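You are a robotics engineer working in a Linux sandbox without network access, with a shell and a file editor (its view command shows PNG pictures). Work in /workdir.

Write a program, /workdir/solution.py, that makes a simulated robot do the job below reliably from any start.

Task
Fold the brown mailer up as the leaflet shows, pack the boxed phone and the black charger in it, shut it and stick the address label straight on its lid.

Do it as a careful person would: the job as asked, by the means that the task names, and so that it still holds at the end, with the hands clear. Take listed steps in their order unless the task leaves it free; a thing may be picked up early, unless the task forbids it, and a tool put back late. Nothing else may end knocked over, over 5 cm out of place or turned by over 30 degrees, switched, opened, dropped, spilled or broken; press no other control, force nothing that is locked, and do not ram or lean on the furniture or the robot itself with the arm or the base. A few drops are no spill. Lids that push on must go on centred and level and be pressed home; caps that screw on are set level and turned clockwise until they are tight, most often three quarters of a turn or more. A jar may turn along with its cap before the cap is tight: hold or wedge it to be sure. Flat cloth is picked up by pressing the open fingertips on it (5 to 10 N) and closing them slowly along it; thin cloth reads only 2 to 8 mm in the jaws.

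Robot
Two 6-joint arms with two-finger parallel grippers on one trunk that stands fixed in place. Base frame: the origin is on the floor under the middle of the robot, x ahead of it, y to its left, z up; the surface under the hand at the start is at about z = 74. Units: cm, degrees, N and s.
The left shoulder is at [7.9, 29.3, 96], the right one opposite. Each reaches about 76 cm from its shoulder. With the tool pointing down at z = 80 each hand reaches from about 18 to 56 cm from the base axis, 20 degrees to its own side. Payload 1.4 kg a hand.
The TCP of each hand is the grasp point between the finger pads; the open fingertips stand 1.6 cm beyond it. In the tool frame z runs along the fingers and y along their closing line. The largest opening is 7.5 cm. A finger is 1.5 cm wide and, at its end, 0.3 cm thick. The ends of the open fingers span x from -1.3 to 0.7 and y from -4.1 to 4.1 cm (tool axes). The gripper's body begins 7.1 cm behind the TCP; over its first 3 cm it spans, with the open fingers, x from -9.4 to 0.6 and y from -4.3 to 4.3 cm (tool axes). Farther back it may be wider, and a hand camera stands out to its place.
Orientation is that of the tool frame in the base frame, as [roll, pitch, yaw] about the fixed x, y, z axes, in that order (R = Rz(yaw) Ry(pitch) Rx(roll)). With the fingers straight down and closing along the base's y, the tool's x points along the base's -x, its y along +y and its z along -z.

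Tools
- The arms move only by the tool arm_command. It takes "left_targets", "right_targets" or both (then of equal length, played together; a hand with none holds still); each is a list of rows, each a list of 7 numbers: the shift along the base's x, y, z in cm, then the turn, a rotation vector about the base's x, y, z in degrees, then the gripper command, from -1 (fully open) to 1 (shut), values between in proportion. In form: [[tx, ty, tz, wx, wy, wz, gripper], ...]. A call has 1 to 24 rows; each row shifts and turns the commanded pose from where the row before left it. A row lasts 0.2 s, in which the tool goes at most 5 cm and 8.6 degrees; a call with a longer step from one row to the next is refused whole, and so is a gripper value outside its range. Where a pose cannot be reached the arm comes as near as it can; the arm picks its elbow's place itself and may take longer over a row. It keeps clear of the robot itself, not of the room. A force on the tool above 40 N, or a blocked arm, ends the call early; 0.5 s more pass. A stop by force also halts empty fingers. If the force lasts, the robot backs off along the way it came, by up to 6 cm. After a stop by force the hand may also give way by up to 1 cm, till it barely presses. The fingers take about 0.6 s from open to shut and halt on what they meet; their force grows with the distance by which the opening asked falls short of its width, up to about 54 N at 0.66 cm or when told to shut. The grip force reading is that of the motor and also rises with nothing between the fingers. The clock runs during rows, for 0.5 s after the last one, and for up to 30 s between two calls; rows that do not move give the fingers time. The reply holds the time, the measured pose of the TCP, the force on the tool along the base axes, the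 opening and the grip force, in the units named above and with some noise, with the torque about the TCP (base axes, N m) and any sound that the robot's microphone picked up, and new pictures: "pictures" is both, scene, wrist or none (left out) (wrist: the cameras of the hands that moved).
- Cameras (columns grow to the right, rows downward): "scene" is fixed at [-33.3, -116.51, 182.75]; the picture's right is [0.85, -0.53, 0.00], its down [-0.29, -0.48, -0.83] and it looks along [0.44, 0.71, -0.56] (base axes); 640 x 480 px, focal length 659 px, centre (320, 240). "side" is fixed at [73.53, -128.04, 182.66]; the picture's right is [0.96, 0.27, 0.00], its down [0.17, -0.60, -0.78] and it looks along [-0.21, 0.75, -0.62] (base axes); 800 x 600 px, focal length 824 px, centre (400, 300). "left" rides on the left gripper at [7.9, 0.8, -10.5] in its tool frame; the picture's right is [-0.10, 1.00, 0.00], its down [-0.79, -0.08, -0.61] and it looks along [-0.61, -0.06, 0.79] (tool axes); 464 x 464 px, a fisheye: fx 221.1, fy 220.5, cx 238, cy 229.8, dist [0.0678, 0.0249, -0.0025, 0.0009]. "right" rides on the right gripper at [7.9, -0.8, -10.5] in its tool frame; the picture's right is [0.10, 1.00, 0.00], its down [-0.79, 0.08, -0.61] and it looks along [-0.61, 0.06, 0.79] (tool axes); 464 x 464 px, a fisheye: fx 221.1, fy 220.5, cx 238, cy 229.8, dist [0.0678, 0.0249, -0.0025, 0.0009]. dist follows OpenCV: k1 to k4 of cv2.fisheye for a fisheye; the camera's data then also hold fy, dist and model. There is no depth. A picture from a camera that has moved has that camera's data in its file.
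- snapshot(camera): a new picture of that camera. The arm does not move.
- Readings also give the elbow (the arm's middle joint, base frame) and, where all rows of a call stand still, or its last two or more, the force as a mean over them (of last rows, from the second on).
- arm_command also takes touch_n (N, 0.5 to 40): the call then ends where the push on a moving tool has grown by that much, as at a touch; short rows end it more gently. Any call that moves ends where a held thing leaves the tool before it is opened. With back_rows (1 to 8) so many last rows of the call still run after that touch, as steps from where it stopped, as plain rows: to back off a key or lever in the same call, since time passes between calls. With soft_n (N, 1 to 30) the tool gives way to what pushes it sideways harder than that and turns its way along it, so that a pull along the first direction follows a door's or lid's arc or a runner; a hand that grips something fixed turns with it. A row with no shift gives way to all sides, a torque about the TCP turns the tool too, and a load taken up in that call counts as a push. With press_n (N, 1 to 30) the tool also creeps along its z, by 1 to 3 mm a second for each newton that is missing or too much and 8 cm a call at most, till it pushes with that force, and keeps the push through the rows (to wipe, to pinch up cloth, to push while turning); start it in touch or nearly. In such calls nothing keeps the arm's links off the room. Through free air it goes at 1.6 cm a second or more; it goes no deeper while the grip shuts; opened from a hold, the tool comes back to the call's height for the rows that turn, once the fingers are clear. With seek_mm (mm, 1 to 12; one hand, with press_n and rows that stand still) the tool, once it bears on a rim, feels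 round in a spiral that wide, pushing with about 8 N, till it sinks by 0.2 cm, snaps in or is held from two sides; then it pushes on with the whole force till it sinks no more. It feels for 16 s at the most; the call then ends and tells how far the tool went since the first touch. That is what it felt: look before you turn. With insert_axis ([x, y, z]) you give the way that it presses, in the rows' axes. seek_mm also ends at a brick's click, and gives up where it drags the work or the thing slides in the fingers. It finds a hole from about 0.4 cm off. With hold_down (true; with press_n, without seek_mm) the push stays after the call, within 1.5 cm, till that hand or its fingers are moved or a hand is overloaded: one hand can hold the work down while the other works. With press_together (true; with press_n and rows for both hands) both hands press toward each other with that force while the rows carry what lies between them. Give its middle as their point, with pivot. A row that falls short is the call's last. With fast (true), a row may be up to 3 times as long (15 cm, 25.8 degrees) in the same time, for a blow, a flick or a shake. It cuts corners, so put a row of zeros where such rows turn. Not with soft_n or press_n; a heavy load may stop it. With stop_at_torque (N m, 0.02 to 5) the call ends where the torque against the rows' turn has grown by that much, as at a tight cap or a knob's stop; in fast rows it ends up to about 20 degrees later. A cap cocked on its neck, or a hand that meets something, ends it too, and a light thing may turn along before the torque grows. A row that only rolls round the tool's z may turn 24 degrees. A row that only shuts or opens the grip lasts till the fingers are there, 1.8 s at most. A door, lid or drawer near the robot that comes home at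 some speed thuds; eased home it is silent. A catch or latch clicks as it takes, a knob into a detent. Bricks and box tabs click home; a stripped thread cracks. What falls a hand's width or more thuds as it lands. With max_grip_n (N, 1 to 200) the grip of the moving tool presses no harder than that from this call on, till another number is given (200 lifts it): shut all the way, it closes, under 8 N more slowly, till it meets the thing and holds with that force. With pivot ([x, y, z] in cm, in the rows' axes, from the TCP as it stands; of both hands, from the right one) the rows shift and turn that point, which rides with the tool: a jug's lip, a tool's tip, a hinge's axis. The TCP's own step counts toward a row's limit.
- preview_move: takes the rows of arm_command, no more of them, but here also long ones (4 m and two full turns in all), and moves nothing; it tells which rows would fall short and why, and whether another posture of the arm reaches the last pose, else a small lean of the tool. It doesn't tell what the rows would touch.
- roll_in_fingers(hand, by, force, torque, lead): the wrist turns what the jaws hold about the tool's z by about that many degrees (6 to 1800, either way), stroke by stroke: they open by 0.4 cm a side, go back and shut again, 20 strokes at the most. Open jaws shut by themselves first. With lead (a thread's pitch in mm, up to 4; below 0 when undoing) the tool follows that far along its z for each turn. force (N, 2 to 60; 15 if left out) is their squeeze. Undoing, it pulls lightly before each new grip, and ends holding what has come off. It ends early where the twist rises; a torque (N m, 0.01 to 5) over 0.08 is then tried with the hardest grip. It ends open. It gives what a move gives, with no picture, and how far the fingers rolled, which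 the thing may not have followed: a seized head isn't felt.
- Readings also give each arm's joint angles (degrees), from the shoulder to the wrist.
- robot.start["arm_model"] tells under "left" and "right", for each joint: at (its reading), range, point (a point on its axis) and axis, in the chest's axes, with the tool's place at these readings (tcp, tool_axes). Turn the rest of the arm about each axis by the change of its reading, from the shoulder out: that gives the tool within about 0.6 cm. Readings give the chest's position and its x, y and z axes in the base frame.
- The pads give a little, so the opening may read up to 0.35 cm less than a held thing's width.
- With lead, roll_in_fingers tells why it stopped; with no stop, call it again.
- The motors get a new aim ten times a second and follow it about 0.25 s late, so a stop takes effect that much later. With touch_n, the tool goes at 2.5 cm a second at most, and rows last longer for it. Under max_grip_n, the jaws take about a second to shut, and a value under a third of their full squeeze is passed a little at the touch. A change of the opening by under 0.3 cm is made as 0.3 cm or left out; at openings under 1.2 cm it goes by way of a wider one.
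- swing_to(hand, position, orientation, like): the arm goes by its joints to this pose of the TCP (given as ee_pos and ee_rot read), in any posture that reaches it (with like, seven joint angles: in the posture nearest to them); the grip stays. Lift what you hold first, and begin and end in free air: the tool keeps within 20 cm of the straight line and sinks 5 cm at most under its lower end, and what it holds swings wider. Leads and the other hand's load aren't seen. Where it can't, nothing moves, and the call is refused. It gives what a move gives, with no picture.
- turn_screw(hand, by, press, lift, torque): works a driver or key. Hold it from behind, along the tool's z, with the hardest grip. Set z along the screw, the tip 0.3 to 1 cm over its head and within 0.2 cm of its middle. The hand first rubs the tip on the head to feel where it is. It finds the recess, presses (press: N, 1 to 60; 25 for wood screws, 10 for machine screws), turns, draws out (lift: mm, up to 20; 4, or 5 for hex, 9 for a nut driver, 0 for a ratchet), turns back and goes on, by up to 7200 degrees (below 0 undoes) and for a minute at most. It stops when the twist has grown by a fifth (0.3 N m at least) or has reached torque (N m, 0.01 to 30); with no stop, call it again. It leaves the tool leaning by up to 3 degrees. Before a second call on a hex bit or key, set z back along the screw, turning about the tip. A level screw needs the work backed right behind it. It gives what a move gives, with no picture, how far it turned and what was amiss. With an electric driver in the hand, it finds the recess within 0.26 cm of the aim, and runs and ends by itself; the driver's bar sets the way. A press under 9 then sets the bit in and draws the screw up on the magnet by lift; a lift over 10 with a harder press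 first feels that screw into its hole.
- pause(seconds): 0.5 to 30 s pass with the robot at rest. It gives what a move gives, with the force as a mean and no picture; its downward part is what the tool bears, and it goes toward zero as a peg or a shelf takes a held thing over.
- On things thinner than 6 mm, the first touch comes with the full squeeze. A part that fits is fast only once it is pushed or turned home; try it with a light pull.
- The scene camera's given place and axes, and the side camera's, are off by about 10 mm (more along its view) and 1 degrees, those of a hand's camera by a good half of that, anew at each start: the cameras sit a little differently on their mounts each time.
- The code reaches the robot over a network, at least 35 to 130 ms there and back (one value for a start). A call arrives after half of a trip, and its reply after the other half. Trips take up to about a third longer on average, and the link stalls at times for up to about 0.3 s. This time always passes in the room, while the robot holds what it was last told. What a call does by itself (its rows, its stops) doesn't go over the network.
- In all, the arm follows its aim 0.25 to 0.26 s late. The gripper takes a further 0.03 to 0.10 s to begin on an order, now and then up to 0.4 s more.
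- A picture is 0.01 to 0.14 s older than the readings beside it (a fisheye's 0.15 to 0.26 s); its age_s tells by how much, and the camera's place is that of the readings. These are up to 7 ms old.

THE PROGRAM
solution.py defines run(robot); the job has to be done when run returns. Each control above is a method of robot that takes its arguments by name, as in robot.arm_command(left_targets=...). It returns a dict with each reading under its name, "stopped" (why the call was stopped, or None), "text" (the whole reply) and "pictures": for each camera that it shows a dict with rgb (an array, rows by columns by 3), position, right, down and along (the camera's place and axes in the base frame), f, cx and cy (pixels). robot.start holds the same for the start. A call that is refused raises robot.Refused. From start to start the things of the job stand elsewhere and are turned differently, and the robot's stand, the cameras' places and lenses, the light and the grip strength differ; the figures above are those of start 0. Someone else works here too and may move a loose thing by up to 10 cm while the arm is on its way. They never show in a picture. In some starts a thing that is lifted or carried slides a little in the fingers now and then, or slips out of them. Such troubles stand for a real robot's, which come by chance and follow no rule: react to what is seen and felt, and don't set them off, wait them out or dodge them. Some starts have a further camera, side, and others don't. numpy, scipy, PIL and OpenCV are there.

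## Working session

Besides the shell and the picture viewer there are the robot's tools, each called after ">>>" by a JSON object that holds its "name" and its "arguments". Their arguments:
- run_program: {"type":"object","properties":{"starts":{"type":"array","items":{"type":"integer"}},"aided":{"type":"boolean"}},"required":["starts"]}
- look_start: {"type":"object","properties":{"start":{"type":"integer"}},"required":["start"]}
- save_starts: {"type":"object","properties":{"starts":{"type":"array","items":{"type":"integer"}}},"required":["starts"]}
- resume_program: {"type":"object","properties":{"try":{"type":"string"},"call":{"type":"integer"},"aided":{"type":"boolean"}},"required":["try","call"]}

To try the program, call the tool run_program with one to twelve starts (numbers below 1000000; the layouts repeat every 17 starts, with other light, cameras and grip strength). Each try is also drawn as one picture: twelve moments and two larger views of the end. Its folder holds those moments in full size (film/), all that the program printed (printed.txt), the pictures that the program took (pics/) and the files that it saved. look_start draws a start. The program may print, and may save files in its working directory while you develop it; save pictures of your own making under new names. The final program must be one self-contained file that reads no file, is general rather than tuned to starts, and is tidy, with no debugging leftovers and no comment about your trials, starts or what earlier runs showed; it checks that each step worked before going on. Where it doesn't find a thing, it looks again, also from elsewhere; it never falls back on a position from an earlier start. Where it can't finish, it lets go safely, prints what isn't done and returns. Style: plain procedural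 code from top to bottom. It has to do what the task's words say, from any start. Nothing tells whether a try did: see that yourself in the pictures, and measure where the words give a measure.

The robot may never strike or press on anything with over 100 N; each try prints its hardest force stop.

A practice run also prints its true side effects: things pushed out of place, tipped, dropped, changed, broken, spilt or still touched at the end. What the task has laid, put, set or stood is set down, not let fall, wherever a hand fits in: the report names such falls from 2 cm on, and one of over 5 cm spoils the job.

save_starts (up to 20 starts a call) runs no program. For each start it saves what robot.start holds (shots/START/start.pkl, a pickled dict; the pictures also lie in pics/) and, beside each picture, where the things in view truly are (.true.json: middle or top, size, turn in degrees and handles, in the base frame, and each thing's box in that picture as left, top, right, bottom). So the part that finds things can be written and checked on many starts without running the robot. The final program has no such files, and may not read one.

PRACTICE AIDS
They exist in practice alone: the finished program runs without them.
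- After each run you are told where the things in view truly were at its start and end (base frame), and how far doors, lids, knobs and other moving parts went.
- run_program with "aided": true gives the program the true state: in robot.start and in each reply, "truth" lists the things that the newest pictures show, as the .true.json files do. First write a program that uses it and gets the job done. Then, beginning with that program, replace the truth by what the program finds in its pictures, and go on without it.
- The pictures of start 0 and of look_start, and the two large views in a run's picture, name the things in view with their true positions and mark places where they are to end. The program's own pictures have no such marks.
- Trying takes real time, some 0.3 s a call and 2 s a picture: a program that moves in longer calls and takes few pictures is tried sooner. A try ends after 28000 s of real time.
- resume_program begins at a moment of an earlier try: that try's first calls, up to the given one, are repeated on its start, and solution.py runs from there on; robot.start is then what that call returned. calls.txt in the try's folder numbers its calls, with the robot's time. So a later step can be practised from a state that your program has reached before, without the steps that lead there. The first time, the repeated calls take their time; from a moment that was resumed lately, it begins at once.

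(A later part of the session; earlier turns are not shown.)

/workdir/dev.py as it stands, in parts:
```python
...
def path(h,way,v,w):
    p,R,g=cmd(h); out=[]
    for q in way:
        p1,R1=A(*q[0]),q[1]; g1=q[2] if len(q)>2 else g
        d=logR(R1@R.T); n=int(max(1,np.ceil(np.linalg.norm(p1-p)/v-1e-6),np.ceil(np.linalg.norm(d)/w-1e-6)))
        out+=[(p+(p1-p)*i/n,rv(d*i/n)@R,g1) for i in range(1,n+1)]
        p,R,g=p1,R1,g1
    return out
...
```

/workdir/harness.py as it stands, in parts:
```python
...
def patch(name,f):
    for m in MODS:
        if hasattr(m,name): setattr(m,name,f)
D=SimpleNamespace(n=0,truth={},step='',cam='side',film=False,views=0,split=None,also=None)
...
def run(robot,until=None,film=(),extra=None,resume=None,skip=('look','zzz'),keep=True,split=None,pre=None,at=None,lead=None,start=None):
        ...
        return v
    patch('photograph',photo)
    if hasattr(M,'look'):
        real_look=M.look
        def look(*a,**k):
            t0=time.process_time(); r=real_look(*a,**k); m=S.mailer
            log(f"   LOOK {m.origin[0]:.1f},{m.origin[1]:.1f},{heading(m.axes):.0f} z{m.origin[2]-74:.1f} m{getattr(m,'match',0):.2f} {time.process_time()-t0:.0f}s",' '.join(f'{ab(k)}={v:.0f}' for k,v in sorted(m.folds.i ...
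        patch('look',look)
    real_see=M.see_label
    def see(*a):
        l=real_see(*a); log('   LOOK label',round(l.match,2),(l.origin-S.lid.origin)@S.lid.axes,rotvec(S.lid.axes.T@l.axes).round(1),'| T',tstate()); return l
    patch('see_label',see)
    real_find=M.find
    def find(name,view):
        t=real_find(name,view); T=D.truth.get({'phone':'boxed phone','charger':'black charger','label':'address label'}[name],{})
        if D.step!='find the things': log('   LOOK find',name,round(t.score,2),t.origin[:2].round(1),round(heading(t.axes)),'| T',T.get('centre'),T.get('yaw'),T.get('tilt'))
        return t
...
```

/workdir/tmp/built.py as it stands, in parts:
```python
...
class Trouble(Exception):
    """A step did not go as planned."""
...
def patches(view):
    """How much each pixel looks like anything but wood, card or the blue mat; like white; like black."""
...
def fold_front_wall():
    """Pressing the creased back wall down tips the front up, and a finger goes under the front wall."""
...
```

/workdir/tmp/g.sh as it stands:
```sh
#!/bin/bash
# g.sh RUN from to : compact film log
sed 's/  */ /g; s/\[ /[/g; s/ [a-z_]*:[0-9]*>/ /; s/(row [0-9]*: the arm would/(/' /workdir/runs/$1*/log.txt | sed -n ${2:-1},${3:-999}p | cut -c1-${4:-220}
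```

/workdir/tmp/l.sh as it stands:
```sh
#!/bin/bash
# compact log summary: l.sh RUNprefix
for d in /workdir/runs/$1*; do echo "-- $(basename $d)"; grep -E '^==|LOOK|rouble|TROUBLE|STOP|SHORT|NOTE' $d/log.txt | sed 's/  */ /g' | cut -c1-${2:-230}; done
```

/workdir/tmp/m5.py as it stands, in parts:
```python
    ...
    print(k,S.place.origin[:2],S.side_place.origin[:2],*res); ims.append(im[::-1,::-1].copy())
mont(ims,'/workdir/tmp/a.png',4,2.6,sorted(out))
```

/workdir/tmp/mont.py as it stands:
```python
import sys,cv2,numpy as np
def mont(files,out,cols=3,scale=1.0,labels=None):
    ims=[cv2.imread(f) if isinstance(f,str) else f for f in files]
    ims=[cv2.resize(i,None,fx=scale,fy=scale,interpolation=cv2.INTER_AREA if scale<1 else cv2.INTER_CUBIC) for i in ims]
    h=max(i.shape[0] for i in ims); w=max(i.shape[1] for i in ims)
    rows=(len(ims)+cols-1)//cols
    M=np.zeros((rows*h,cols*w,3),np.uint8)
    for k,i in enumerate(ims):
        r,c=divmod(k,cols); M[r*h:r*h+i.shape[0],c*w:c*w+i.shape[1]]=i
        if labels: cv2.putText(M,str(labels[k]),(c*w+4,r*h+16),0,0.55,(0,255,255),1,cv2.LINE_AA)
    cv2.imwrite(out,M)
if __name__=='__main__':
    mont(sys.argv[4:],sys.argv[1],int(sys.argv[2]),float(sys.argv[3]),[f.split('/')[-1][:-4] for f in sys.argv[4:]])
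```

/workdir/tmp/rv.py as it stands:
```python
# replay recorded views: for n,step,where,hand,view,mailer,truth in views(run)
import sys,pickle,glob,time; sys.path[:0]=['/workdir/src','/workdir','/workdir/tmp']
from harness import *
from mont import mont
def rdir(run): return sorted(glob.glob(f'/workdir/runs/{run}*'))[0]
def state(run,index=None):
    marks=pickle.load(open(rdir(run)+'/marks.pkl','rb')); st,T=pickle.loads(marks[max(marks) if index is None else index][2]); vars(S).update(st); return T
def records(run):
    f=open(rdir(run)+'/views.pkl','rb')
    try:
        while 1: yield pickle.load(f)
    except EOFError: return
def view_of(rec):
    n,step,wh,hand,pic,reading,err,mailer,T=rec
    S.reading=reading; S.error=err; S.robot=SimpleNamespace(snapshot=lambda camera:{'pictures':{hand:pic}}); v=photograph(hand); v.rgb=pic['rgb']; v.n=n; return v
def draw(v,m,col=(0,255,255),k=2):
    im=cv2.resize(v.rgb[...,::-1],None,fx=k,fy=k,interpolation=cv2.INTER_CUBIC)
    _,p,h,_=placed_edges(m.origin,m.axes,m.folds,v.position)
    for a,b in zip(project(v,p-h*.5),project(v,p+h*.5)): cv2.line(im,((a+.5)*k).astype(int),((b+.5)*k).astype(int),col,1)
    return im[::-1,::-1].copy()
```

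```bash
cd /workdir; tmp/l.sh 108_start59 170 | grep -v '^== '; tmp/l.sh 108_start65 150
```

```text
-- 108_start59
 NOTE phone 0.92 [ 49.3 -32.5] -46 | T [48.9, -31.3, 74.8] 134.0
 NOTE charger 0.82 [ 35.7 -34.6] -5 | T [36.2, -33.8, 75.0] -5.0
 NOTE label 0.91 [58.3 33. ] -34 | T [57.0, 34.0, 81.5] -124.0
 NOTE mailer [47.8 -1.6] -25 22 place [39. 0.] [38. 0.] | T M(47.0,-0.7,-24,t0) 
 LOOK find charger 0.71 [ 35.4 -34.6] -5 | T [36.2, -33.8, 75.0] -5.0 0
 LOOK find phone 0.93 [ 49.2 -32.4] -46 | T [48.9, -31.3, 74.8] 134.0 0
 LOOK 47.8,-1.7,-25 z0.0 m0.68 0s | T M(47.0,-0.7,-24,t0) 
 LOOK 40.6,0.3,-7 z0.1 m0.74 0s | T M(39.9,1.0,-6,t0) 
 LOOK 39.8,0.2,-4 z0.1 m0.75 0s | T M(39.1,1.0,-3,t0) 
 LOOK 39.4,0.1,-2 z0.1 m0.73 0s | T M(38.7,0.9,-1,t0) 
 LOOK 39.3,0.2,-2 z0.1 m0.72 1s lbe=93 | T M(38.6,0.8,-1,t0) lbe=93
 LOOK 39.3,0.1,-2 z0.1 m0.72 1s lbe=92 rbe=94 | T M(38.6,0.9,-1,t0) lbe=93 rbe=93
 LOOK 39.2,0.3,-2 z0.1 m0.71 1s bk=20 lbe=92 rbe=92 | T M(38.5,1.1,-1,t0) bw=20 lbe=93 rbe=90
 LOOK 40.1,0.6,-6 z0.1 m0.75 4s tip=18 lbe=92 rbe=90 | T M(39.6,1.3,-5,t19) bw=18 lbe=92 rbe=90
 LOOK 40.8,0.8,-9 z0.1 m0.73 4s tip=18 fw=4 lbe=92 rbe=90 | T M(40.2,1.5,-8,t19) bw=18 lbe=92 rbe=90
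 LOOK 41.6,0.7,-12 z0.1 m0.72 3s tip=18 fw=5 lbe=92 rbe=90 | T M(41.0,1.5,-11,t18) bw=18 fw=4 lbe=92 rbe=90
 LOOK 42.1,0.8,-15 z0.1 m0.73 3s tip=19 fw=99 lbe=92 lfe=-44 rbe=90 rfe=-42 | T M(41.6,1.5,-14,t19) bw=19 fw=96 lbe=92 lfe=-43 rbe=90 rfe=-43
 LOOK 42.3,0.9,-16 z0.1 m0.70 2s tip=18 fw=85 lbe=93 lfe=94 rbe=89 rfe=-42 | T M(41.8,1.6,-15,t19) bw=18 fw=84 lbe=92 lfe=94 rbe=90 rfe=-42
 LOOK 42.1,0.9,-16 z0.1 m0.70 2s tip=18 fw=82 lbe=92 lfe=94 rbe=90 rfe=87 | T M(41.7,1.6,-15,t19) bw=18 fw=82 lbe=92 lfe=93 rbe=90 rfe=87
 LOOK 37.8,0.2,0 z-0.0 m0.69 1s bk=85 fw=77 lbe=90 lfe=92 rbe=90 rfe=87 | T M(37.0,1.1,1,t0) bw=86 fw=82 lbe=91 lfe=93 rbe=90 rfe=87
 LOOK 38.1,0.6,2 z0.0 m0.65 1s bk=87 fw=92 lbe=88 lfe=92 rbe=92 rfe=88 rl=98 rr=80 rw=92 | T M(37.5,1.6,2,t0) bw=86 fw=91 lbe=91 lfe=93 rbe=90 rfe=90 riw=99 row=90 rwt=80
#367 fold_side:267>raise_side:224 L[-0.5 21.6 15.5] w0.00 g39 F[1 1 0] STOP stopped in row 7 (left hand): the held thing left the tool; the commanded pose is now the 
 LOOK 38.1,1.0,2 z0.0 m0.56 1s bk=88 fw=91 lbe=89 lfe=85 ll=98 lr=79 lw=91 rbe=93 rfe=93 rl=100 rr=82 rw=88 | T M(37.5,1.5,3,t0) bw=89 fw=89 lbe=90 lfe=90 liw=98 low=90 l
 LOOK find phone 0.92 [ 49.2 -32.5] -46 | T [48.9, -31.3, 74.8] 134.0 0
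 LOOK find phone 0.91 [ 49.3 -32.7] -47 | T [48.9, -31.3, 74.8] 134.0 0
 LOOK 37.8,0.6,1 z0.1 m0.61 0s bk=88 fw=92 lbe=89 lfe=86 ll=102 lr=84 lw=90 rbe=103 rfe=94 rl=101 rr=73 rw=90 | T M(37.1,1.4,2,t0) bw=89 fw=89 lbe=90 lfe=90 liw=98 low=90
 LOOK find charger 0.53 [ 35.4 -34.6] -4 | T [36.2, -33.8, 75.0] -5.0 0
 LOOK find charger 0.81 [ 35.4 -34.6] -5 | T [36.2, -33.8, 75.0] -5.0 0
 LOOK 37.7,0.6,1 z0.1 m0.60 0s bk=87 fw=93 lbe=93 lfe=85 ll=104 lr=82 lw=90 rbe=102 rfe=96 rl=104 rr=69 rw=91 | T M(37.1,1.4,2,t0) bw=89 fw=89 lbe=90 lfe=90 liw=98 low=90
 LOOK 37.8,0.4,1 z0.1 m0.64 1s bk=90 fw=93 lbe=98 lfe=87 ll=107 lr=79 lw=90 lw=92 rbe=105 rfe=105 rl=107 rr=66 rw=91 | T M(37.1,1.2,2,t0) bw=90 fw=89 lbe=90 lfe=90 liw=98
 LOOK 37.7,0.7,1 z0.1 m0.64 1s bk=89 fw=93 lbe=92 lfe=83 ll=109 lr=77 lw=90 lw=92 rbe=108 rfe=110 rl=108 rr=64 rw=91 rw=91 | T M(37.1,1.3,2,t0) bw=91 fw=90 lbe=90 lfe=90 
 LOOK 37.9,0.8,1 z0.0 m0.63 1s bk=88 flap=44 fw=93 lbe=86 lfe=85 ll=108 lr=73 lw=90 lw=90 rbe=109 rfe=105 rl=110 rr=62 rw=91 rw=92 | T M(37.2,1.5,2,t0) bw=89 fw=90 lbe=90
#478 tuck_flap:136>follow:105 R[-1.4 -0.3 10.6] w4.22 g1 F[-2 0 3] STOP stopped in row 3 (right hand): the held thing left the tool; the commanded pose is now the 
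#480 tuck_flap:136>follow:105 R[-2.2 -0.3 8.6] w4.00 g2 F[ 0 -1 1] STOP stopped in row 2 (right hand): the held thing left the tool; the commanded pose is now the 
 LOOK 38.1,0.7,1 z0.1 m0.69 2s bk=89 flap=109 fw=90 lbe=84 lfe=84 ll=108 lr=73 lw=90 lw=91 lid=85 rbe=107 rfe=104 rl=113 rr=63 rw=90 rw=93 | T M(37.4,1.4,2,t0) bw=91 fw=8
 LOOK 38.1,0.7,1 z0.1 m0.65 1s bk=90 flap=88 fw=91 lbe=85 lfe=85 ll=108 lr=68 lw=90 lw=91 lid=89 rbe=106 rfe=102 rl=113 rr=63 rw=90 rw=93 | T M(37.4,1.4,2,t0) bw=91 fw=89
 LOOK find label 0.86 [58.6 33.2] -35 | T [57.0, 34.0, 81.5] -124.0 0
 LOOK 43.8,2.3,-46 z0.1 m0.68 1s bk=90 flap=85 fw=91 lbe=92 lfe=93 ll=108 lr=70 lw=95 lw=91 lid=91 rbe=103 rfe=105 rl=111 rr=60 rw=92 rw=93 | T M(43.3,3.2,-45,t0) bw=91 f
 LOOK find label 0.82 [58.5 33.2] -35 | T [57.0, 34.0, 81.5] -124.0 0
 LOOK find label 0.76 [58.7 33.3] -35 | T [57.0, 34.0, 81.5] -124.0 0
 LOOK label 0.54 [ 0.68 -1.13 3. ] [4.2 2.7 4.3] | T M(43.3,3.2,-45,t0) lid=None L[42.9, 1.9, 84.1] rel[ 0.6 -1.2] yaw3 t12 z[82.8, 85.5] fd[60.1, 32.0, 77.7]
 LOOK label 0.61 [ 0.11 -0.83 2.04] [1.9 0. 1.1] | T M(43.3,3.2,-45,t0) lid=None L[42.7, 2.4, 83.1] rel[ 0.1 -1. ] yaw0 t12 z[81.8, 84.5] fd[60.1, 32.0, 77.7]
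 LOOK label 0.64 [ 0.1 -1.01 1.01] [-0. -1.6 0.1] | T M(43.3,3.2,-45,t0) lid=None L[42.7, 2.3, 82.1] rel[ 0.2 -1.1] yaw-1 t12 z[80.7, 83.5] fd[60.1, 32.0, 77.7]
 LOOK label 0.92 [-0.01 -1.13 -0.06] [-0.5 -1.6 -0.1] | T M(43.2,3.3,-45,t0) lid=None L[42.4, 2.5, 80.7] rel[-0. -1.1] yaw-1 t3 z[80.4, 81.0] fd[60.1, 32.0, 77.7]
 LOOK label 0.96 [-0.01 -1.21 0.24] [ 0.1 -0.2 -0.5] | T M(43.2,3.3,-45,t0) lid=None L[42.4, 2.5, 80.6] rel[-0. -1.1] yaw-1 t3 z[80.4, 80.8] fd[60.1, 32.0, 77.7]
 LOOK 43.8,2.4,-46 z0.1 m0.68 1s bk=90 flap=85 fw=91 lbe=97 lfe=97 ll=108 lr=73 lw=95 lw=91 lid=91 rbe=101 rfe=103 rl=112 rr=63 rw=91 rw=93 | T M(43.2,3.3,-45,t0) lid=Non
-- 108_start65
== 0 find the things @1
== 1 make room @51
 NOTE phone 0.89 [59. -9.1] 46 | T [59.5, -8.5, 74.8] -133.0
 NOTE charger 0.6 [ 42.4 -17.4] -9 | T [43.8, -17.0, 75.0] -5.0
 NOTE label 0.92 [36.5 49.4] -8 | T [36.5, 49.3, 81.5] -97.0
 NOTE mailer [42.9 16.3] 24 22 place [37. 0.] [38. 0.] | T M(43.2,16.4,24,t0) 
 LOOK find charger 0.67 [ 42.4 -17.2] -3 | T [43.8, -17.0, 75.0] -5.0 0
 LOOK find charger 0.81 [ 42.4 -17.4] -5 | T [43.8, -17.0, 75.0] -5.0 0
 LOOK find phone 0.89 [59.3 -9.1] 46 | T [59.5, -8.5, 74.8] -133.0 0
 LOOK find phone 0.89 [59.3 -8.9] 46 | T [59.5, -8.5, 74.8] -133.0 0
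 LOOK find charger 0.1 [ 51.5 -59.9] 0 | T [53.4, -23.9, 75.9] 3.0 90
 LOOK find charger 0.18 [ 52.4 -24. ] 36 | T [53.4, -23.9, 75.9] 3.0 90
 LOOK find charger 0.22 [ 52.7 -24.8] -31 | T [53.4, -23.9, 75.9] 3.0 90
Trouble trying to make room: the charger was not found
 NOTE phone -1 [ 44. -32.] 0 | T [48.9, -30.5, 75.0] -180.0
 NOTE charger -1 [ 50. -23.] 0 | T [53.4, -23.9, 75.9] 3.0
 NOTE label 0.92 [36.5 49.4] -8 | T [36.5, 49.3, 81.5] -97.0
 NOTE mailer [42.9 16.3] 24 22 place [33. 3.] [38. 0.] | T M(43.2,16.4,24,t0) 
 LOOK find charger 0.13 [ 51.5 -59.9] 1 | T [53.4, -23.9, 75.9] 3.0 90
 LOOK find charger 0.2 [ 52.4 -24. ] 35 | T [53.4, -23.9, 75.9] 3.0 90
 LOOK find charger 0.2 [ 52.7 -24.8] -32 | T [53.4, -23.9, 75.9] 3.0 90
Trouble trying to make room: the charger was not found
 NOTE phone -1 [ 44. -32.] 0 | T [48.9, -30.5, 75.0] -180.0
 NOTE charger -1 [ 50. -23.] 0 | T [53.4, -23.9, 75.9] 3.0
 NOTE label 0.92 [36.5 49.4] -8 | T [36.5, 49.3, 81.5] -97.0
 NOTE mailer [42.9 16.3] 24 22 place [33. 3.] [38. 0.] | T M(43.2,16.4,24,t0) 
 LOOK find charger 0.1 [ 51.5 -60. ] -1 | T [53.4, -23.9, 75.9] 3.0 90
 LOOK find charger 0.18 [ 52.5 -24. ] 36 | T [53.4, -23.9, 75.9] 3.0 90
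 LOOK find charger 0.16 [ 52.7 -24.7] -32 | T [53.4, -23.9, 75.9] 3.0 90
Trouble trying to make room: the charger was not found
 NOTE phone -1 [ 44. -32.] 0 | T [48.9, -30.5, 75.0] -180.0
 NOTE charger -1 [ 50. -23.] 0 | T [53.4, -23.9, 75.9] 3.0
 NOTE label 0.92 [36.5 49.4] -8 | T [36.5, 49.3, 81.5] -97.0
 NOTE mailer [42.9 16.3] 24 22 place [33. 3.] [38. 0.] | T M(43.2,16.4,24,t0) 
 LOOK find charger 0.1 [ 51.4 -60. ] 2 | T [53.4, -23.9, 75.9] 3.0 90
 LOOK find charger 0.2 [ 52.4 -24. ] 36 | T [53.4, -23.9, 75.9] 3.0 90
 LOOK find charger 0.21 [ 52.7 -24.8] -32 | T [53.4, -23.9, 75.9] 3.0 90
Trouble trying to make room: the charger was not found
TROUBLE failed four times run:125
```

```bash
cd /workdir; grep -n '^== ' runs/108_start56/log.txt; tmp/g.sh 108_start56 22 95 150 | grep -v survey
```

```text
1:== 0 find the things @1
26:== 1 make room @51
53:== 2 slide the blank to its place @74
 done cpu 14s M(27.6,0.3,28,t0) 
== 1 make room @51
 NOTE phone 0.85 [53.2 -21.8] -47 | T [51.7, -22.3, 74.8] -48.0
 NOTE charger 0.81 [33. -29.5] 23 | T [30.5, -30.1, 75.0] -158.0
 NOTE label 0.9 [37.9 39.6] 11 | T [37.4, 39.1, 81.5] -80.0
 NOTE mailer [28.8 0.5] 29 21 place [34. 0.] [38. 0.] | T M(27.6,0.3,28,t0) 
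#52 spot:82 R[5.7 28.8 20. ] w0.00 g40 F[-3 -1 -1] 
 LOOK find phone 0.91 [53.4 -21.6] -47 | T [51.7, -22.3, 74.8] -48.0 0
#54 pick:126 R[11.2 30.3 11.6] w7.46 g0 F[-4 -2 -1] 
 LOOK find phone 0.85 [53.6 -21.8] -47 | T [51.7, -22.3, 74.8] -48.0 0
#56 pick:135 R[11.2 31.6 4.9] w7.46 g0 F[-1 0 1] 
#57 pick:136 R[11.2 31.6 0.8] w7.46 g0 F[0 -1 1] 
#58 pick:137 R[11.2 31.6 0.8] w5.75 g51 F[0 1 2] 
#59 pick:139 R[10.1 31.2 1.4] w5.75 g51 F[-2 -1 -3] 
#60 rise:43 R[9.4 31. 2.1] w5.75 g51 F[1 0 -3] 
#61 put_down:149 R[0.6 36.3 2.8] w5.75 g51 F[2 0 -2] 
#62 put_down:152 R[0.9 36.5 0.7] w5.75 g51 F[1 0 2] 
#63 put_down:154 R[1. 36.5 0.7] w7.49 g0 F[-1 0 2] 
#64 rise:43 R[0.8 36.5 13. ] w7.49 g0 F[0 0 -1] 
#65 rise:43 L[20.8 23.2 20.1] w0.00 g36 F[-2 0 0] R[0.6 36.3 13.1] w7.49 g0 F[-2 1 -1] 
#66 spot:82 R[-13.1 27.3 19.7] w0.00 g39 F[2 0 1] 
 LOOK find charger 0.58 [33. -29.5] 19 | T [30.5, -30.1, 75.0] -158.0 0
#68 spot:82 R[-3.1 34.2 19.8] w0.00 g39 F[-2 1 -1] 
 LOOK find phone 0.86 [46.9 -31. ] 0 | T [45.0, -31.4, 74.8] -1.0 0
#70 rise:43 L[20.8 23.2 20.1] w0.00 g35 F[-1 0 0] R[-3.1 34.2 19.8] w0.00 g39 F[-1 0 -1] 
#71 look:65 L[8.6 14.9 19.1] w0.00 g36 F[2 0 0] R[-7.8 15.3 18.8] w0.00 g39 F[1 0 0] 
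 LOOK 28.8,0.5,29 z-0.0 m0.67 0s | T M(27.6,0.3,28,t0) 
 done cpu 2s M(27.6,0.3,28,t0) 
== 2 slide the blank to its place @74
#75 press:63 L[8.1 11.9 3.6] w0.00 g36 F[0 0 1] R[8.3 11.9 3.9] w0.00 g39 F[0 0 1] 
#76 press:64 L[7.9 12.2 0.3] w0.00 g36 F[0 1 7] R[7.7 12. 0.2] w0.00 g39 F[-2 -2 7] 
#77 drag_blank:230 L[6.6 13.1 0.2] w0.00 g36 F[-2 1 8] R[9.3 11.3 0.2] w0.00 g40 F[2 3 5] 
#78 drag_blank:230 L[6.6 12.9 0.3] w0.00 g36 F[-6 3 8] R[8.9 11.3 0.2] w0.00 g39 F[4 2 7] 
#79 drag_blank:230 L[11.6 9.3 1.2] w0.00 g36 F[-3 1 0] R[8.2 11.8 0.2] w0.00 g40 F[4 2 9] 
#80 drag_blank:230 L[8.3 12. 0.3] w0.00 g36 F[1 0 4] R[8. 11.8 0.2] w0.00 g40 F[5 4 9] 
#81 drag_blank:230 L[5.9 12. 0.2] w0.00 g36 F[-3 -2 9] R[5.5 11.7 0.1] w0.00 g39 F[-1 4 12] 
#82 drag_blank:230 L[5.8 11.9 0.3] w0.00 g36 F[-4 -1 7] R[4.6 12.3 0.1] w0.00 g40 F[-3 5 11] 
#83 drag_blank:230 L[11.2 12.7 0.5] w0.00 g36 F[-4 3 7] R[10.6 14. 0.3] w0.00 g39 F[-5 -2 5] 
#84 drag_blank:230 L[10.1 12.6 0.4] w0.00 g35 F[3 1 6] R[10.3 13.2 0.3] w0.00 g39 F[1 -4 3] 
#85 drag_blank:230 L[8.5 12.6 0.4] w0.00 g36 F[5 1 8] R[9.1 12.5 0.3] w0.00 g40 F[3 -4 8] 
#86 drag_blank:230 L[8.2 12.5 0.3] w0.00 g36 F[5 3 9] R[8.5 12.3 0.2] w0.00 g39 F[4 -4 9] 
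#87 drag_blank:230 L[7.5 12.5 0.4] w0.00 g36 F[4 3 8] R[8. 12. 0.2] w0.00 g39 F[5 -3 8] 
#88 drag_blank:230 L[7.4 12.3 0.3] w0.00 g36 F[2 5 9] R[7.8 11.9 0.2] w0.00 g38 F[5 -4 9] 
#89 rise:43 L[7.3 12.7 13.2] w0.00 g36 F[0 0 -1] R[7.5 12.3 13.2] w0.00 g39 F[0 -1 -1] 
#90 look:65 L[-2.8 16.9 18.9] w0.00 g36 F[2 -2 1] R[-2.7 16.9 18.8] w0.00 g39 F[2 2 1] 
 LOOK 30.7,-1.9,15 z-0.0 m0.70 2s | T M(29.5,-2.2,14,t0) 
#93 press:63 L[8.1 11.9 3.6] w0.00 g36 F[0 0 0] R[8. 11.9 3.7] w0.00 g39 F[0 0 1] 
#94 press:64 L[7.8 12.2 0.3] w0.00 g35 F[-1 2 8] R[7.7 12.1 0.2] w0.00 g39 F[-3 -1 9] 
#95 drag_blank:230 L[7.1 12.6 0.3] w0.00 g36 F[-1 1 8] R[8.6 11.8 0.2] w0.00 g39 F[3 1 6] 
#96 drag_blank:230 L[6.5 13. 0.3] w0.00 g36 F[-2 1 9] R[9.2 11.4 0.2] w0.00 g39 F[4 3 7] 
#97 drag_blank:230 L[10. 10.5 0.6] w0.00 g36 F[-4 2 2] R[8.6 11.8 0.2] w0.00 g39 F[3 2 8] 
#98 drag_blank:230 L[9.5 11. 0.4] w0.00 g36 F[0 -2 3] R[8.3 11.7 0.2] w0.00 g39 F[6 2 8] 
#99 drag_blank:230 L[7.6 10.6 0.3] w0.00 g35 F[-1 -3 6] R[6.6 12.6 0.2] w0.00 g38 F[2 1 10] 
#100 drag_blank:230 L[6.4 11.5 0.3] w0.00 g36 F[-4 -4 8] R[5.2 13.2 0.1] w0.00 g40 F[-2 -2 10] 
#101 drag_blank:230 L[7.1 12.4 0.3] w0.00 g36 F[-5 -3 7] R[6.1 12.7 0.1] w0.00 g40 F[-6 -2 6] 
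#102 drag_blank:230 L[7.9 13.3 0.4] w0.00 g36 F[-4 -2 7] R[11.9 10.4 0.9] w0.00 g40 F[-1 0 1] 
#103 drag_blank:230 L[8. 13.3 0.4] w0.00 g36 F[-2 1 7] R[9.5 11.5 0.2] w0.00 g39 F[2 1 5] 
#104 drag_blank:230 L[8.2 12.8 0.4] w0.00 g36 F[-2 1 7] R[8.9 11.8 0.2] w0.00 g39 F[5 2 7] 
#105 drag_blank:230 L[8.3 12.5 0.4] w0.00 g36 F[-4 4 7] R[8.3 12. 0.2] w0.00 g39 F[6 2 9] 
#106 drag_blank:230 L[8.4 12.2 0.4] w0.00 g36 F[-4 5 7] R[7.8 12.2 0.2] w0.00 g39 F[6 2 11] 
#107 rise:43 L[8. 12.5 13.1] w0.00 g36 F[0 0 0] R[7.3 12.3 13. ] w0.00 g39 F[0 0 -1] 
#108 look:65 L[-2.9 16.9 18.8] w0.00 g36 F[2 -1 0] R[-2.8 16.9 18.8] w0.00 g39 F[3 1 0] 
 LOOK 31.3,-0.6,4 z-0.0 m0.67 0s | T M(30.1,-0.8,3,t0) 
#111 press:63 L[8.1 12. 3.7] w0.00 g36 F[0 0 1] R[7.9 12.1 3.7] w0.00 g40 F[0 0 1] 
#112 press:64 L[7.8 12.1 0.3] w0.00 g36 F[0 1 7] R[7.9 12.2 0.2] w0.00 g39 F[-1 -1 8] 
#113 drag_blank:230 L[7.6 12.2 0.3] w0.00 g36 F[-3 1 8] R[8.1 12. 0.2] w0.00 g39 F[2 0 8] 
#114 drag_blank:230 L[7.5 12.3 0.3] w0.00 g36 F[1 0 7] R[8.2 11.9 0.2] w0.00 g40 F[3 1 8] 
#115 drag_blank:230 L[7.3 12.4 0.3] w0.00 g36 F[-5 4 9] R[8.4 11.8 0.2] w0.00 g39 F[2 0 8] 
#116 drag_blank:230 L[7.2 12.5 0.3] w0.00 g35 F[-6 5 8] R[8.6 11.8 0.2] w0.00 g39 F[4 0 8] 
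#117 drag_blank:230 L[8.9 11.2 0.4] w0.00 g36 F[-4 3 1] R[7.2 12.3 0.2] w0.00 g40 F[0 0 10] 
#118 drag_blank:230 L[9.1 10.3 0.4] w0.00 g36 F[-4 0 3] R[6. 12.5 0.2] w0.00 g39 F[-3 -1 10] 
```

```bash
cd /workdir; tmp/g.sh 108_start65 30 60 140 | grep -v LOOK; grep -n '^== [67]' runs/108_start59/log.txt; tmp/g.sh 108_start59 $(grep -n '^== 6' runs/108_start59/log.txt | cut -d: -f1) +42 130 2>/dev/null | head -45; awk '/^== 6/,/^== 7/' runs/108_start59/log.txt | sed 's/  */ /g; s/\[ /[/g; s/ [a-z_]*:[0-9]*>/ /' | cut -c1-120 | head -42
```

```text
 NOTE mailer [42.9 16.3] 24 22 place [37. 0.] [38. 0.] | T M(43.2,16.4,24,t0) 
#52 spot:82 R[-17.8 28.9 20. ] w0.00 g39 F[-3 -1 -2] 
#54 pick:126 R[-14.5 30. 11.6] w7.47 g0 F[1 0 1] 
#56 pick:135 R[-13.6 30.7 4.7] w7.47 g0 F[0 0 1] 
#57 pick:136 R[-13.8 30.6 0.7] w7.47 g0 F[0 0 2] 
#58 pick:137 R[-13.9 30.6 0.4] w3.70 g56 F[0 -1 1] 
#59 pick:139 R[-14.6 30.6 2.4] w3.70 g57 F[0 0 -2] 
#60 rise:43 R[-15.4 30.5 3. ] w3.70 g57 F[1 0 -3] 
#61 put_down:149 R[-9.5 38.8 3.5] w3.70 g57 F[-2 0 0] 
#62 put_down:152 R[-9.3 38.9 0.7] w3.70 g57 F[0 0 0] 
#63 put_down:154 R[-9.3 38.9 0.7] w7.50 g0 F[0 1 1] 
#64 rise:43 R[-9.6 38.9 12.9] w7.50 g0 F[0 0 -2] 
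#65 spot:82 R[-5.8 25.4 19. ] w0.00 g42 F[-1 0 -2] 
#67 pick:126 R[3.3 30.5 11.8] w7.50 g0 F[-4 -2 -1] 
#69 pick:135 R[4.8 30. 5. ] w7.50 g0 F[-5 -2 0] 
#70 pick:136 R[5. 29.9 1.2] w7.50 g0 F[-2 -1 2] 
#71 pick:137 R[5.2 29.8 1.3] w5.72 g57 F[2 0 2] 
#72 pick:139 R[4.1 29.8 2. ] w5.72 g57 F[3 0 -3] 
#73 rise:43 R[3.1 29.8 2.3] w5.72 g57 F[-2 0 -3] 
#74 put_down:149 R[-16.5 44.6 4.8] w5.72 g57 F[0 0 6] 
#75 put_down:152 R[-14.4 45.6 4.5] w5.72 g57 F[-5 -1 14] 
#76 put_down:154 R[-18.1 44.4 0.6] w7.50 g0 F[1 0 1] 
#77 rise:43 R[-18.3 44.2 13. ] w7.50 g0 F[-1 1 -2] 
#78 rise:43 L[-0.8 15.9 20. ] w0.00 g38 F[0 -1 0] R[-18.7 44. 13.2] w7.50 g0 F[0 0 -3] 
#79 spot:82 R[-13.2 37. 19.9] w0.00 g44 F[-2 -1 -1] 
#81 spot:82 R[-18. 48.1 19.7] w0.00 g44 F[-2 0 0] 
131:== 6 fold the front wall @154
259:== 7 fold the left front ear @285
== 6 fold the front wall @154
#155 press:63 R[8.7 0.7 3.9] w0.00 g40 F[1 -1 2] 
#156 press:64 R[8.6 0.7 0.5] w0.00 g40 F[-3 -2 6] 
#157 fold_front_wall:111 L[-8.7 3.5 5.5] w7.50 g0 F[1 0 1] 
#158 fold_front_wall:112 L[-5.7 3.3 4.5] w7.50 g0 F[1 -1 1] 
#159 rise:43 R[8.2 1. 6. ] w0.00 g39 F[2 1 -1] 
#160 fold_front_wall:114 R[-1.5 0.5 4.8] w0.00 g40 F[1 0 1] 
#161 fold_front_wall:115 R[-1.6 0.3 0.3] w0.00 g40 F[2 -1 14] 
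#162 push_front_wall:91 L[-5.6 3.3 4.4] w7.50 g0 F[1 -2 -2] 
#163 push_front_wall:91 L[-4.4 3.3 5.6] w7.50 g0 F[-1 1 -2] 
#164 push_front_wall:91 L[-2.3 3.2 6.9] w7.10 g0 F[-2 3 0] 
#165 push_front_wall:94 L[-6.1 3.6 4. ] w7.50 g0 F[1 0 -1] 
#166 rise:43 R[-2. 0.5 8.1] w0.00 g40 F[0 0 -2] 
#167 press:63 R[2.9 0.4 3.6] w0.00 g40 F[1 0 1] 
#168 press:64 R[2.7 0.5 0.2] w0.00 g40 F[-1 -1 17] 
#169 push_front_wall:91 L[-4.8 3.3 5.3] w7.50 g0 F[0 -1 -1] 
#170 push_front_wall:91 L[-3. 3.2 6.7] w7.10 g0 F[-2 1 -1] 
#171 push_front_wall:91 L[-0.6 3.4 6.7] w6.80 g0 F[-4 2 0] 
#172 push_front_wall:91 L[1.2 3.6 5.4] w6.50 g0 F[-3 2 1] 
#173 push_front_wall:91 L[2.1 3.7 3.8] w6.50 g0 F[-4 1 1] 
#174 push_front_wall:91 L[2.4 3.9 2. ] w6.10 g0 F[-4 3 1] 
#175 push_front_wall:93 L[1.7 4.4 0.6] w6.10 g0 F[-4 2 13] 
#176 push_front_wall:94 L[-3.4 3.6 5.5] w7.00 g0 F[4 -2 -1] 
#177 rise:43 L[-3.8 3.9 13.4] w7.00 g0 F[0 0 -1] R[2.1 0.7 12.8] w0.00 g39 F[-1 -1 -2] 
#178 look:65 L[-3.9 16.9 18.9] w0.00 g36 F[-3 0 0] R[-2.7 17.1 18.5] w0.00 g39 F[2 0 0] 
 LOOK 40.1,0.6,-6 z0.1 m0.75 4s tip=18 lbe=92 rbe=90 | T M(39.6,1.3,-5,t19) bw=18 lbe=92 rbe=90
#181 press:63 R[8.7 0.6 3.8] w0.00 g40 F[0 0 0] 
#182 press:64 R[8.6 0.7 0.5] w0.00 g39 F[-3 -2 7] 
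#183 fold_front_wall:111 L[-8.9 3.7 4.9] w7.50 g0 F[1 0 1] 
#184 fold_front_wall:112 L[-5.6 3.5 3.9] w7.50 g0 F[0 0 0] 
#185 rise:43 R[8.3 1. 5.9] w0.00 g40 F[2 0 -1] 
#186 fold_front_wall:114 R[-1.6 0.4 4.4] w0.00 g40 F[0 0 1] 
#187 fold_front_wall:115 R[-1.7 0.2 0.2] w0.00 g40 F[1 0 14] 
#188 push_front_wall:91 L[-6.8 3.8 3. ] w7.50 g0 F[0 0 -2] 
#189 push_front_wall:91 L[-4.9 2.7 5.2] w7.50 g0 F[-1 -1 -2] 
#190 push_front_wall:91 L[-3. 3.2 6.7] w7.10 g0 F[-1 1 -1] 
#191 push_front_wall:91 L[-1. 3.4 6.8] w6.80 g0 F[-4 2 0] 
#192 push_front_wall:94 L[-6. 3.6 3.9] w7.50 g0 F[1 0 0] 
#193 rise:43 R[-2.2 0.5 7.9] w0.00 g39 F[-3 -1 -1] 
#194 press:63 R[2.8 0.4 3.5] w0.00 g40 F[0 0 1] 
#195 press:64 R[2.5 0.5 0.2] w0.00 g39 F[0 0 17] 
#196 push_front_wall:91 L[-4.9 3.3 5.1] w7.50 g0 F[1 0 -1] 
#197 push_front_wall:91 L[-3. 3.2 6.7] w7.10 g0 F[-1 0 2] 
== 6 fold the front wall @154
#155 press:63 R[8.7 0.7 3.9] w0.00 g40 F[1 -1 2] 
#156 press:64 R[8.6 0.7 0.5] w0.00 g40 F[-3 -2 6] 
#157 fold_front_wall:111 L[-8.7 3.5 5.5] w7.50 g0 F[1 0 1] 
#158 fold_front_wall:112 L[-5.7 3.3 4.5] w7.50 g0 F[1 -1 1] 
#159 rise:43 R[8.2 1. 6. ] w0.00 g39 F[2 1 -1] 
#160 fold_front_wall:114 R[-1.5 0.5 4.8] w0.00 g40 F[1 0 1] 
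#161 fold_front_wall:115 R[-1.6 0.3 0.3] w0.00 g40 F[2 -1 14] 
#162 push_front_wall:91 L[-5.6 3.3 4.4] w7.50 g0 F[1 -2 -2] 
#163 push_front_wall:91 L[-4.4 3.3 5.6] w7.50 g0 F[-1 1 -2] 
#164 push_front_wall:91 L[-2.3 3.2 6.9] w7.10 g0 F[-2 3 0] 
#165 push_front_wall:94 L[-6.1 3.6 4. ] w7.50 g0 F[1 0 -1] 
#166 rise:43 R[-2. 0.5 8.1] w0.00 g40 F[0 0 -2] 
#167 press:63 R[2.9 0.4 3.6] w0.00 g40 F[1 0 1] 
#168 press:64 R[2.7 0.5 0.2] w0.00 g40 F[-1 -1 17] 
#169 push_front_wall:91 L[-4.8 3.3 5.3] w7.50 g0 F[0 -1 -1] 
#170 push_front_wall:91 L[-3. 3.2 6.7] w7.10 g0 F[-2 1 -1] 
#171 push_front_wall:91 L[-0.6 3.4 6.7] w6.80 g0 F[-4 2 0] 
#172 push_front_wall:91 L[1.2 3.6 5.4] w6.50 g0 F[-3 2 1] 
#173 push_front_wall:91 L[2.1 3.7 3.8] w6.50 g0 F[-4 1 1] 
#174 push_front_wall:91 L[2.4 3.9 2. ] w6.10 g0 F[-4 3 1] 
#175 push_front_wall:93 L[1.7 4.4 0.6] w6.10 g0 F[-4 2 13] 
#176 push_front_wall:94 L[-3.4 3.6 5.5] w7.00 g0 F[4 -2 -1] 
#177 rise:43 L[-3.8 3.9 13.4] w7.00 g0 F[0 0 -1] R[2.1 0.7 12.8] w0.00 g39 F[-1 -1 -2] 
#178 look:65 L[-3.9 16.9 18.9] w0.00 g36 F[-3 0 0] R[-2.7 17.1 18.5] w0.00 g39 F[2 0 0] 
 LOOK 40.1,0.6,-6 z0.1 m0.75 4s tip=18 lbe=92 rbe=90 | T M(39.6,1.3,-5,t19) bw=18 lbe=92 rbe=90
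#181 press:63 R[8.7 0.6 3.8] w0.00 g40 F[0 0 0] 
#182 press:64 R[8.6 0.7 0.5] w0.00 g39 F[-3 -2 7] 
#183 fold_front_wall:111 L[-8.9 3.7 4.9] w7.50 g0 F[1 0 1] 
#184 fold_front_wall:112 L[-5.6 3.5 3.9] w7.50 g0 F[0 0 0] 
#185 rise:43 R[8.3 1. 5.9] w0.00 g40 F[2 0 -1] 
#186 fold_front_wall:114 R[-1.6 0.4 4.4] w0.00 g40 F[0 0 1] 
#187 fold_front_wall:115 R[-1.7 0.2 0.2] w0.00 g40 F[1 0 14] 
#188 push_front_wall:91 L[-6.8 3.8 3. ] w7.50 g0 F[0 0 -2] 
#189 push_front_wall:91 L[-4.9 2.7 5.2] w7.50 g0 F[-1 -1 -2] 
#190 push_front_wall:91 L[-3. 3.2 6.7] w7.10 g0 F[-1 1 -1] 
#191 push_front_wall:91 L[-1. 3.4 6.8] w6.80 g0 F[-4 2 0] 
#192 push_front_wall:94 L[-6. 3.6 3.9] w7.50 g0 F[1 0 0] 
#193 rise:43 R[-2.2 0.5 7.9] w0.00 g39 F[-3 -1 -1] 
#194 press:63 R[2.8 0.4 3.5] w0.00 g40 F[0 0 1] 
#195 press:64 R[2.5 0.5 0.2] w0.00 g39 F[0 0 17] 
#196 push_front_wall:91 L[-4.9 3.3 5.1] w7.50 g0 F[1 0 -1] 
```

```bash
cd /workdir; python - <<'E'
import sys; sys.path[:0]=['/workdir/tmp']
from rv import *
ims=[]
for run in ('108_start59','107_start19'):
  state(run)
  for rec in [r for r in records(run) if 'see_label' in r[2]][:2]:
    v=view_of(rec); w=patches(v)[1]*v.open
    ims+=[v.rgb[::-1,::-1,::-1][180:460,100:380].copy(),np.dstack([(w[::-1,::-1][180:460,100:380]*255).astype(np.uint8)]*3)]
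mont(ims,'/workdir/tmp/a.png',4,1.3,['']*8)
E
```

```text
(no output)
```

View /workdir/tmp/a.png

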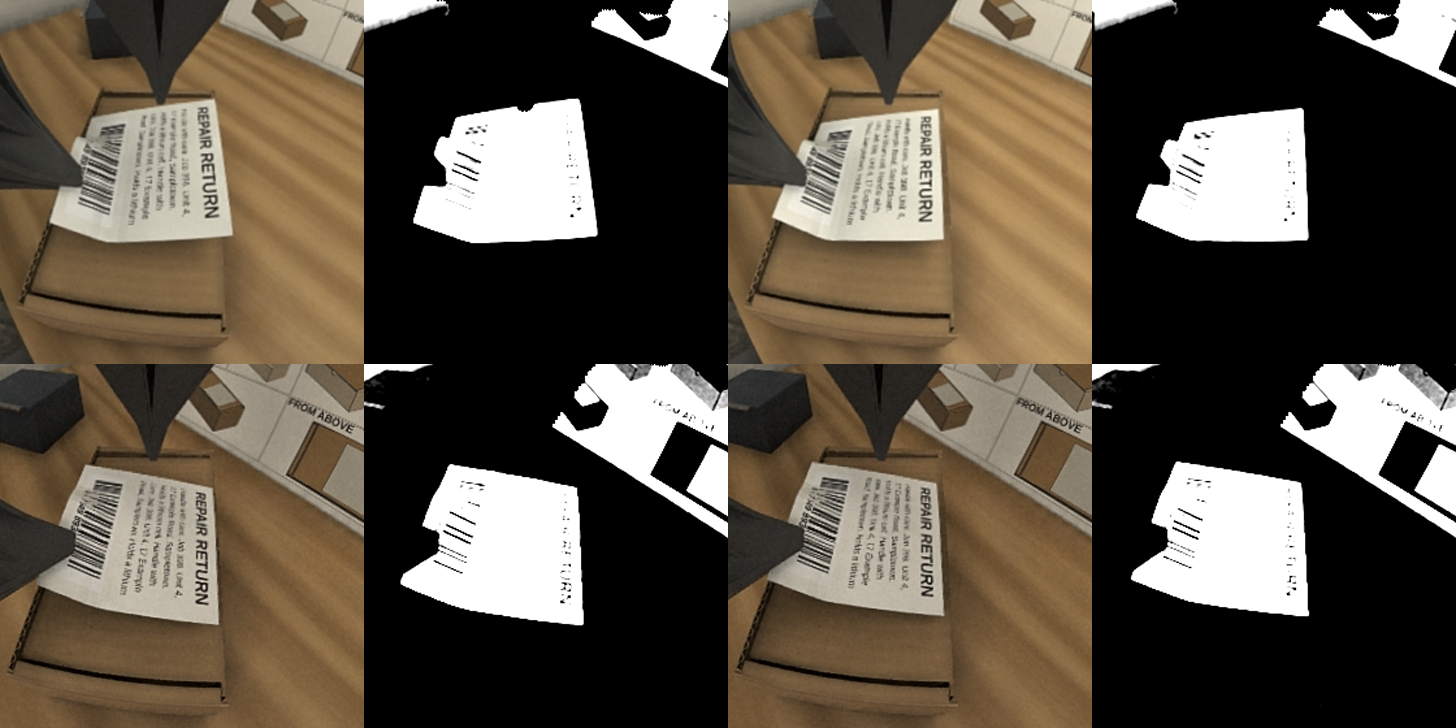

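```bash
cd /workdir; cat > solution.py <<'E'
import sys; sys.path.insert(0,'/workdir')
import harness
from harness import *
def lead():
    D.also='left'
    import p7_fold
    def stop(end): raise Trouble('end')
    patch('push_front_wall',stop); fold_front_wall()
def run(robot): harness.run(robot, film=(6,), resume='108_start59', lead=lead, split=(2,'fold_front_wall:112','fold_front_wall:115'))
E
```

```text
(no output)
```

>>> {"name": "resume_program", "arguments": {"try": "108_start59", "call": 154, "aided": true}}

```text
start 59: the program ran to its end; ended at 237 s after 48 calls; force stops 0; side effects: parcel is still touched; picture: runs/109_start59/film.png
truly, at the start (base frame, cm): brown mailer middle [47.0, -0.7, 74.1], turned -114.0 degrees; boxed phone middle [48.9, -31.3, 74.8], turned 134.0 degrees; brown mailer inside top [47.4, -0.9, 74.3], turned -114.0 degrees; black charger middle [36.2, -33.8, 75.0], turned -5.0 degrees; address label middle [57.0, 34.0, 81.5], turned -124.0 degrees; brown mailer right front ear middle [34.3, -8.0, 74.1], turned to -0.0 degrees (shut 90.0, open 0.0); brown mailer right inner wall middle [38.6, -19.1, 74.1], turned to 0.0 degrees (shut 90.0, open 0.0); brown mailer right wall top middle [40.1, -15.9, 74.1], turned to 0.0 degrees (shut 90.0, open 0.0); brown mailer right outer wall middle [41.6, -12.7, 74.1], turned to -0.0 degrees (shut 90.0, open 0.0); brown mailer right back ear middle [49.8, -15.1, 74.1], turned to 0.0 degrees (shut 90.0, open 0.0); brown mailer front wall middle [39.1, 2.8, 74.1], turned to 0.0 degrees (shut 90.0, open 0.0); brown mailer back wall middle [54.9, -4.3, 74.1], turned to -0.0 degrees (shut 90.0, open 0.0); brown mailer right lid wing middle [58.0, -17.9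, 74.1], turned to 0.0 degrees (shut 90.0, open 0.0); brown mailer left front ear middle [44.1, 13.6, 74.1], turned to -0.0 degrees (shut 90.0, open 0.0); brown mailer lid middle [62.6, -7.8, 74.1], turned to -0.0 degrees (shut 90.0, open 0.0); label feeder middle [60.1, 32.0, 77.7], turned -124.0 degrees
truly, at the end (base frame, cm): brown mailer middle [39.3, 1.3, 74.1], turned -95.0 degrees; boxed phone middle [48.9, -31.3, 74.8], turned 134.0 degrees; brown mailer inside top [39.7, 1.3, 74.3], turned -95.0 degrees; black charger middle [36.2, -33.8, 75.0], turned -5.0 degrees; address label middle [57.0, 34.0, 81.5], turned -124.0 degrees; brown mailer front wall middle [30.8, 2.1, 74.1], turned to 0.0 degrees (shut 90.0, open 0.0); brown mailer left front ear middle [32.0, 13.9, 74.2], turned to 0.2 degrees (shut 90.0, open 0.0); brown mailer back wall middle [47.8, 0.6, 75.2], turned to 18.9 degrees (shut 90.0, open 0.0); brown mailer right outer wall middle [38.2, -11.7, 74.2], turned to 0.7 degrees (shut 90.0, open 0.0); brown mailer right front ear middle [29.8, -9.7, 74.2], turned to 0.0 degrees (shut 90.0, open 0.0); brown mailer right back ear middle [46.0, -8.8, 77.4], turned to 90.1 degrees (shut 90.0, open 0.0); brown mailer left outer wall middle [40.5, 14.4, 74.2], turned to 0.2 degrees (shut 90.0, open 0.0); brown mailer left back ear middle [47.7, 10.0, 77.4], turned to 92.5 degrees (shut 90.0, open 0.0); brown mailer right wall top middle [37.8, -15.3, 74.2], turned to 0.3 degrees (shut 90.0, open 0.0); brown mailer left wall top middle [40.9, 17.9, 74.2], turned to 0.7 degrees (shut 90.0, open 0.0); brown mailer left inner wall middle [41.2, 21.5, 74.2], turned to -0.0 degrees (shut 90.0, open 0.0)
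truly, parts that move: brown mailer right front ear turns from 90 (shut) to 0 (open) degrees: -0 at the start, -0 to -0 on the way, 0 at the end; brown mailer right inner wall turns from 90 (shut) to 0 (open) degrees: 0 at the start, 0 to 0 on the way, -0 at the end; brown mailer right wall top turns from 90 (shut) to 0 (open) degrees: 0 at the start, 0 to 0.3 on the way, 0.3 at the end; brown mailer right outer wall turns from 90 (shut) to 0 (open) degrees: -0 at the start, -0 to 1.1 on the way, 0.7 at the end; brown mailer right back ear turns from 90 (shut) to 0 (open) degrees: 0 at the start, -0.1 to 172 on the way, 90.1 at the end; brown mailer front wall turns from 90 (shut) to 0 (open) degrees: 0 at the start, 0 to 12.6 on the way, 0 at the end; brown mailer back wall turns from 90 (shut) to 0 (open) degrees: -0 at the start, -0.1 to 52.7 on the way, 18.9 at the end; brown mailer right lid wing turns from 90 (shut) to 0 (open) degrees: 0 at the start, 0 to 0.1 on the way, 0.1 at the end
TROUBLE  end
end  M(39.3,1.3,-5,t0) bw=19 lbe=92 rbe=90
```

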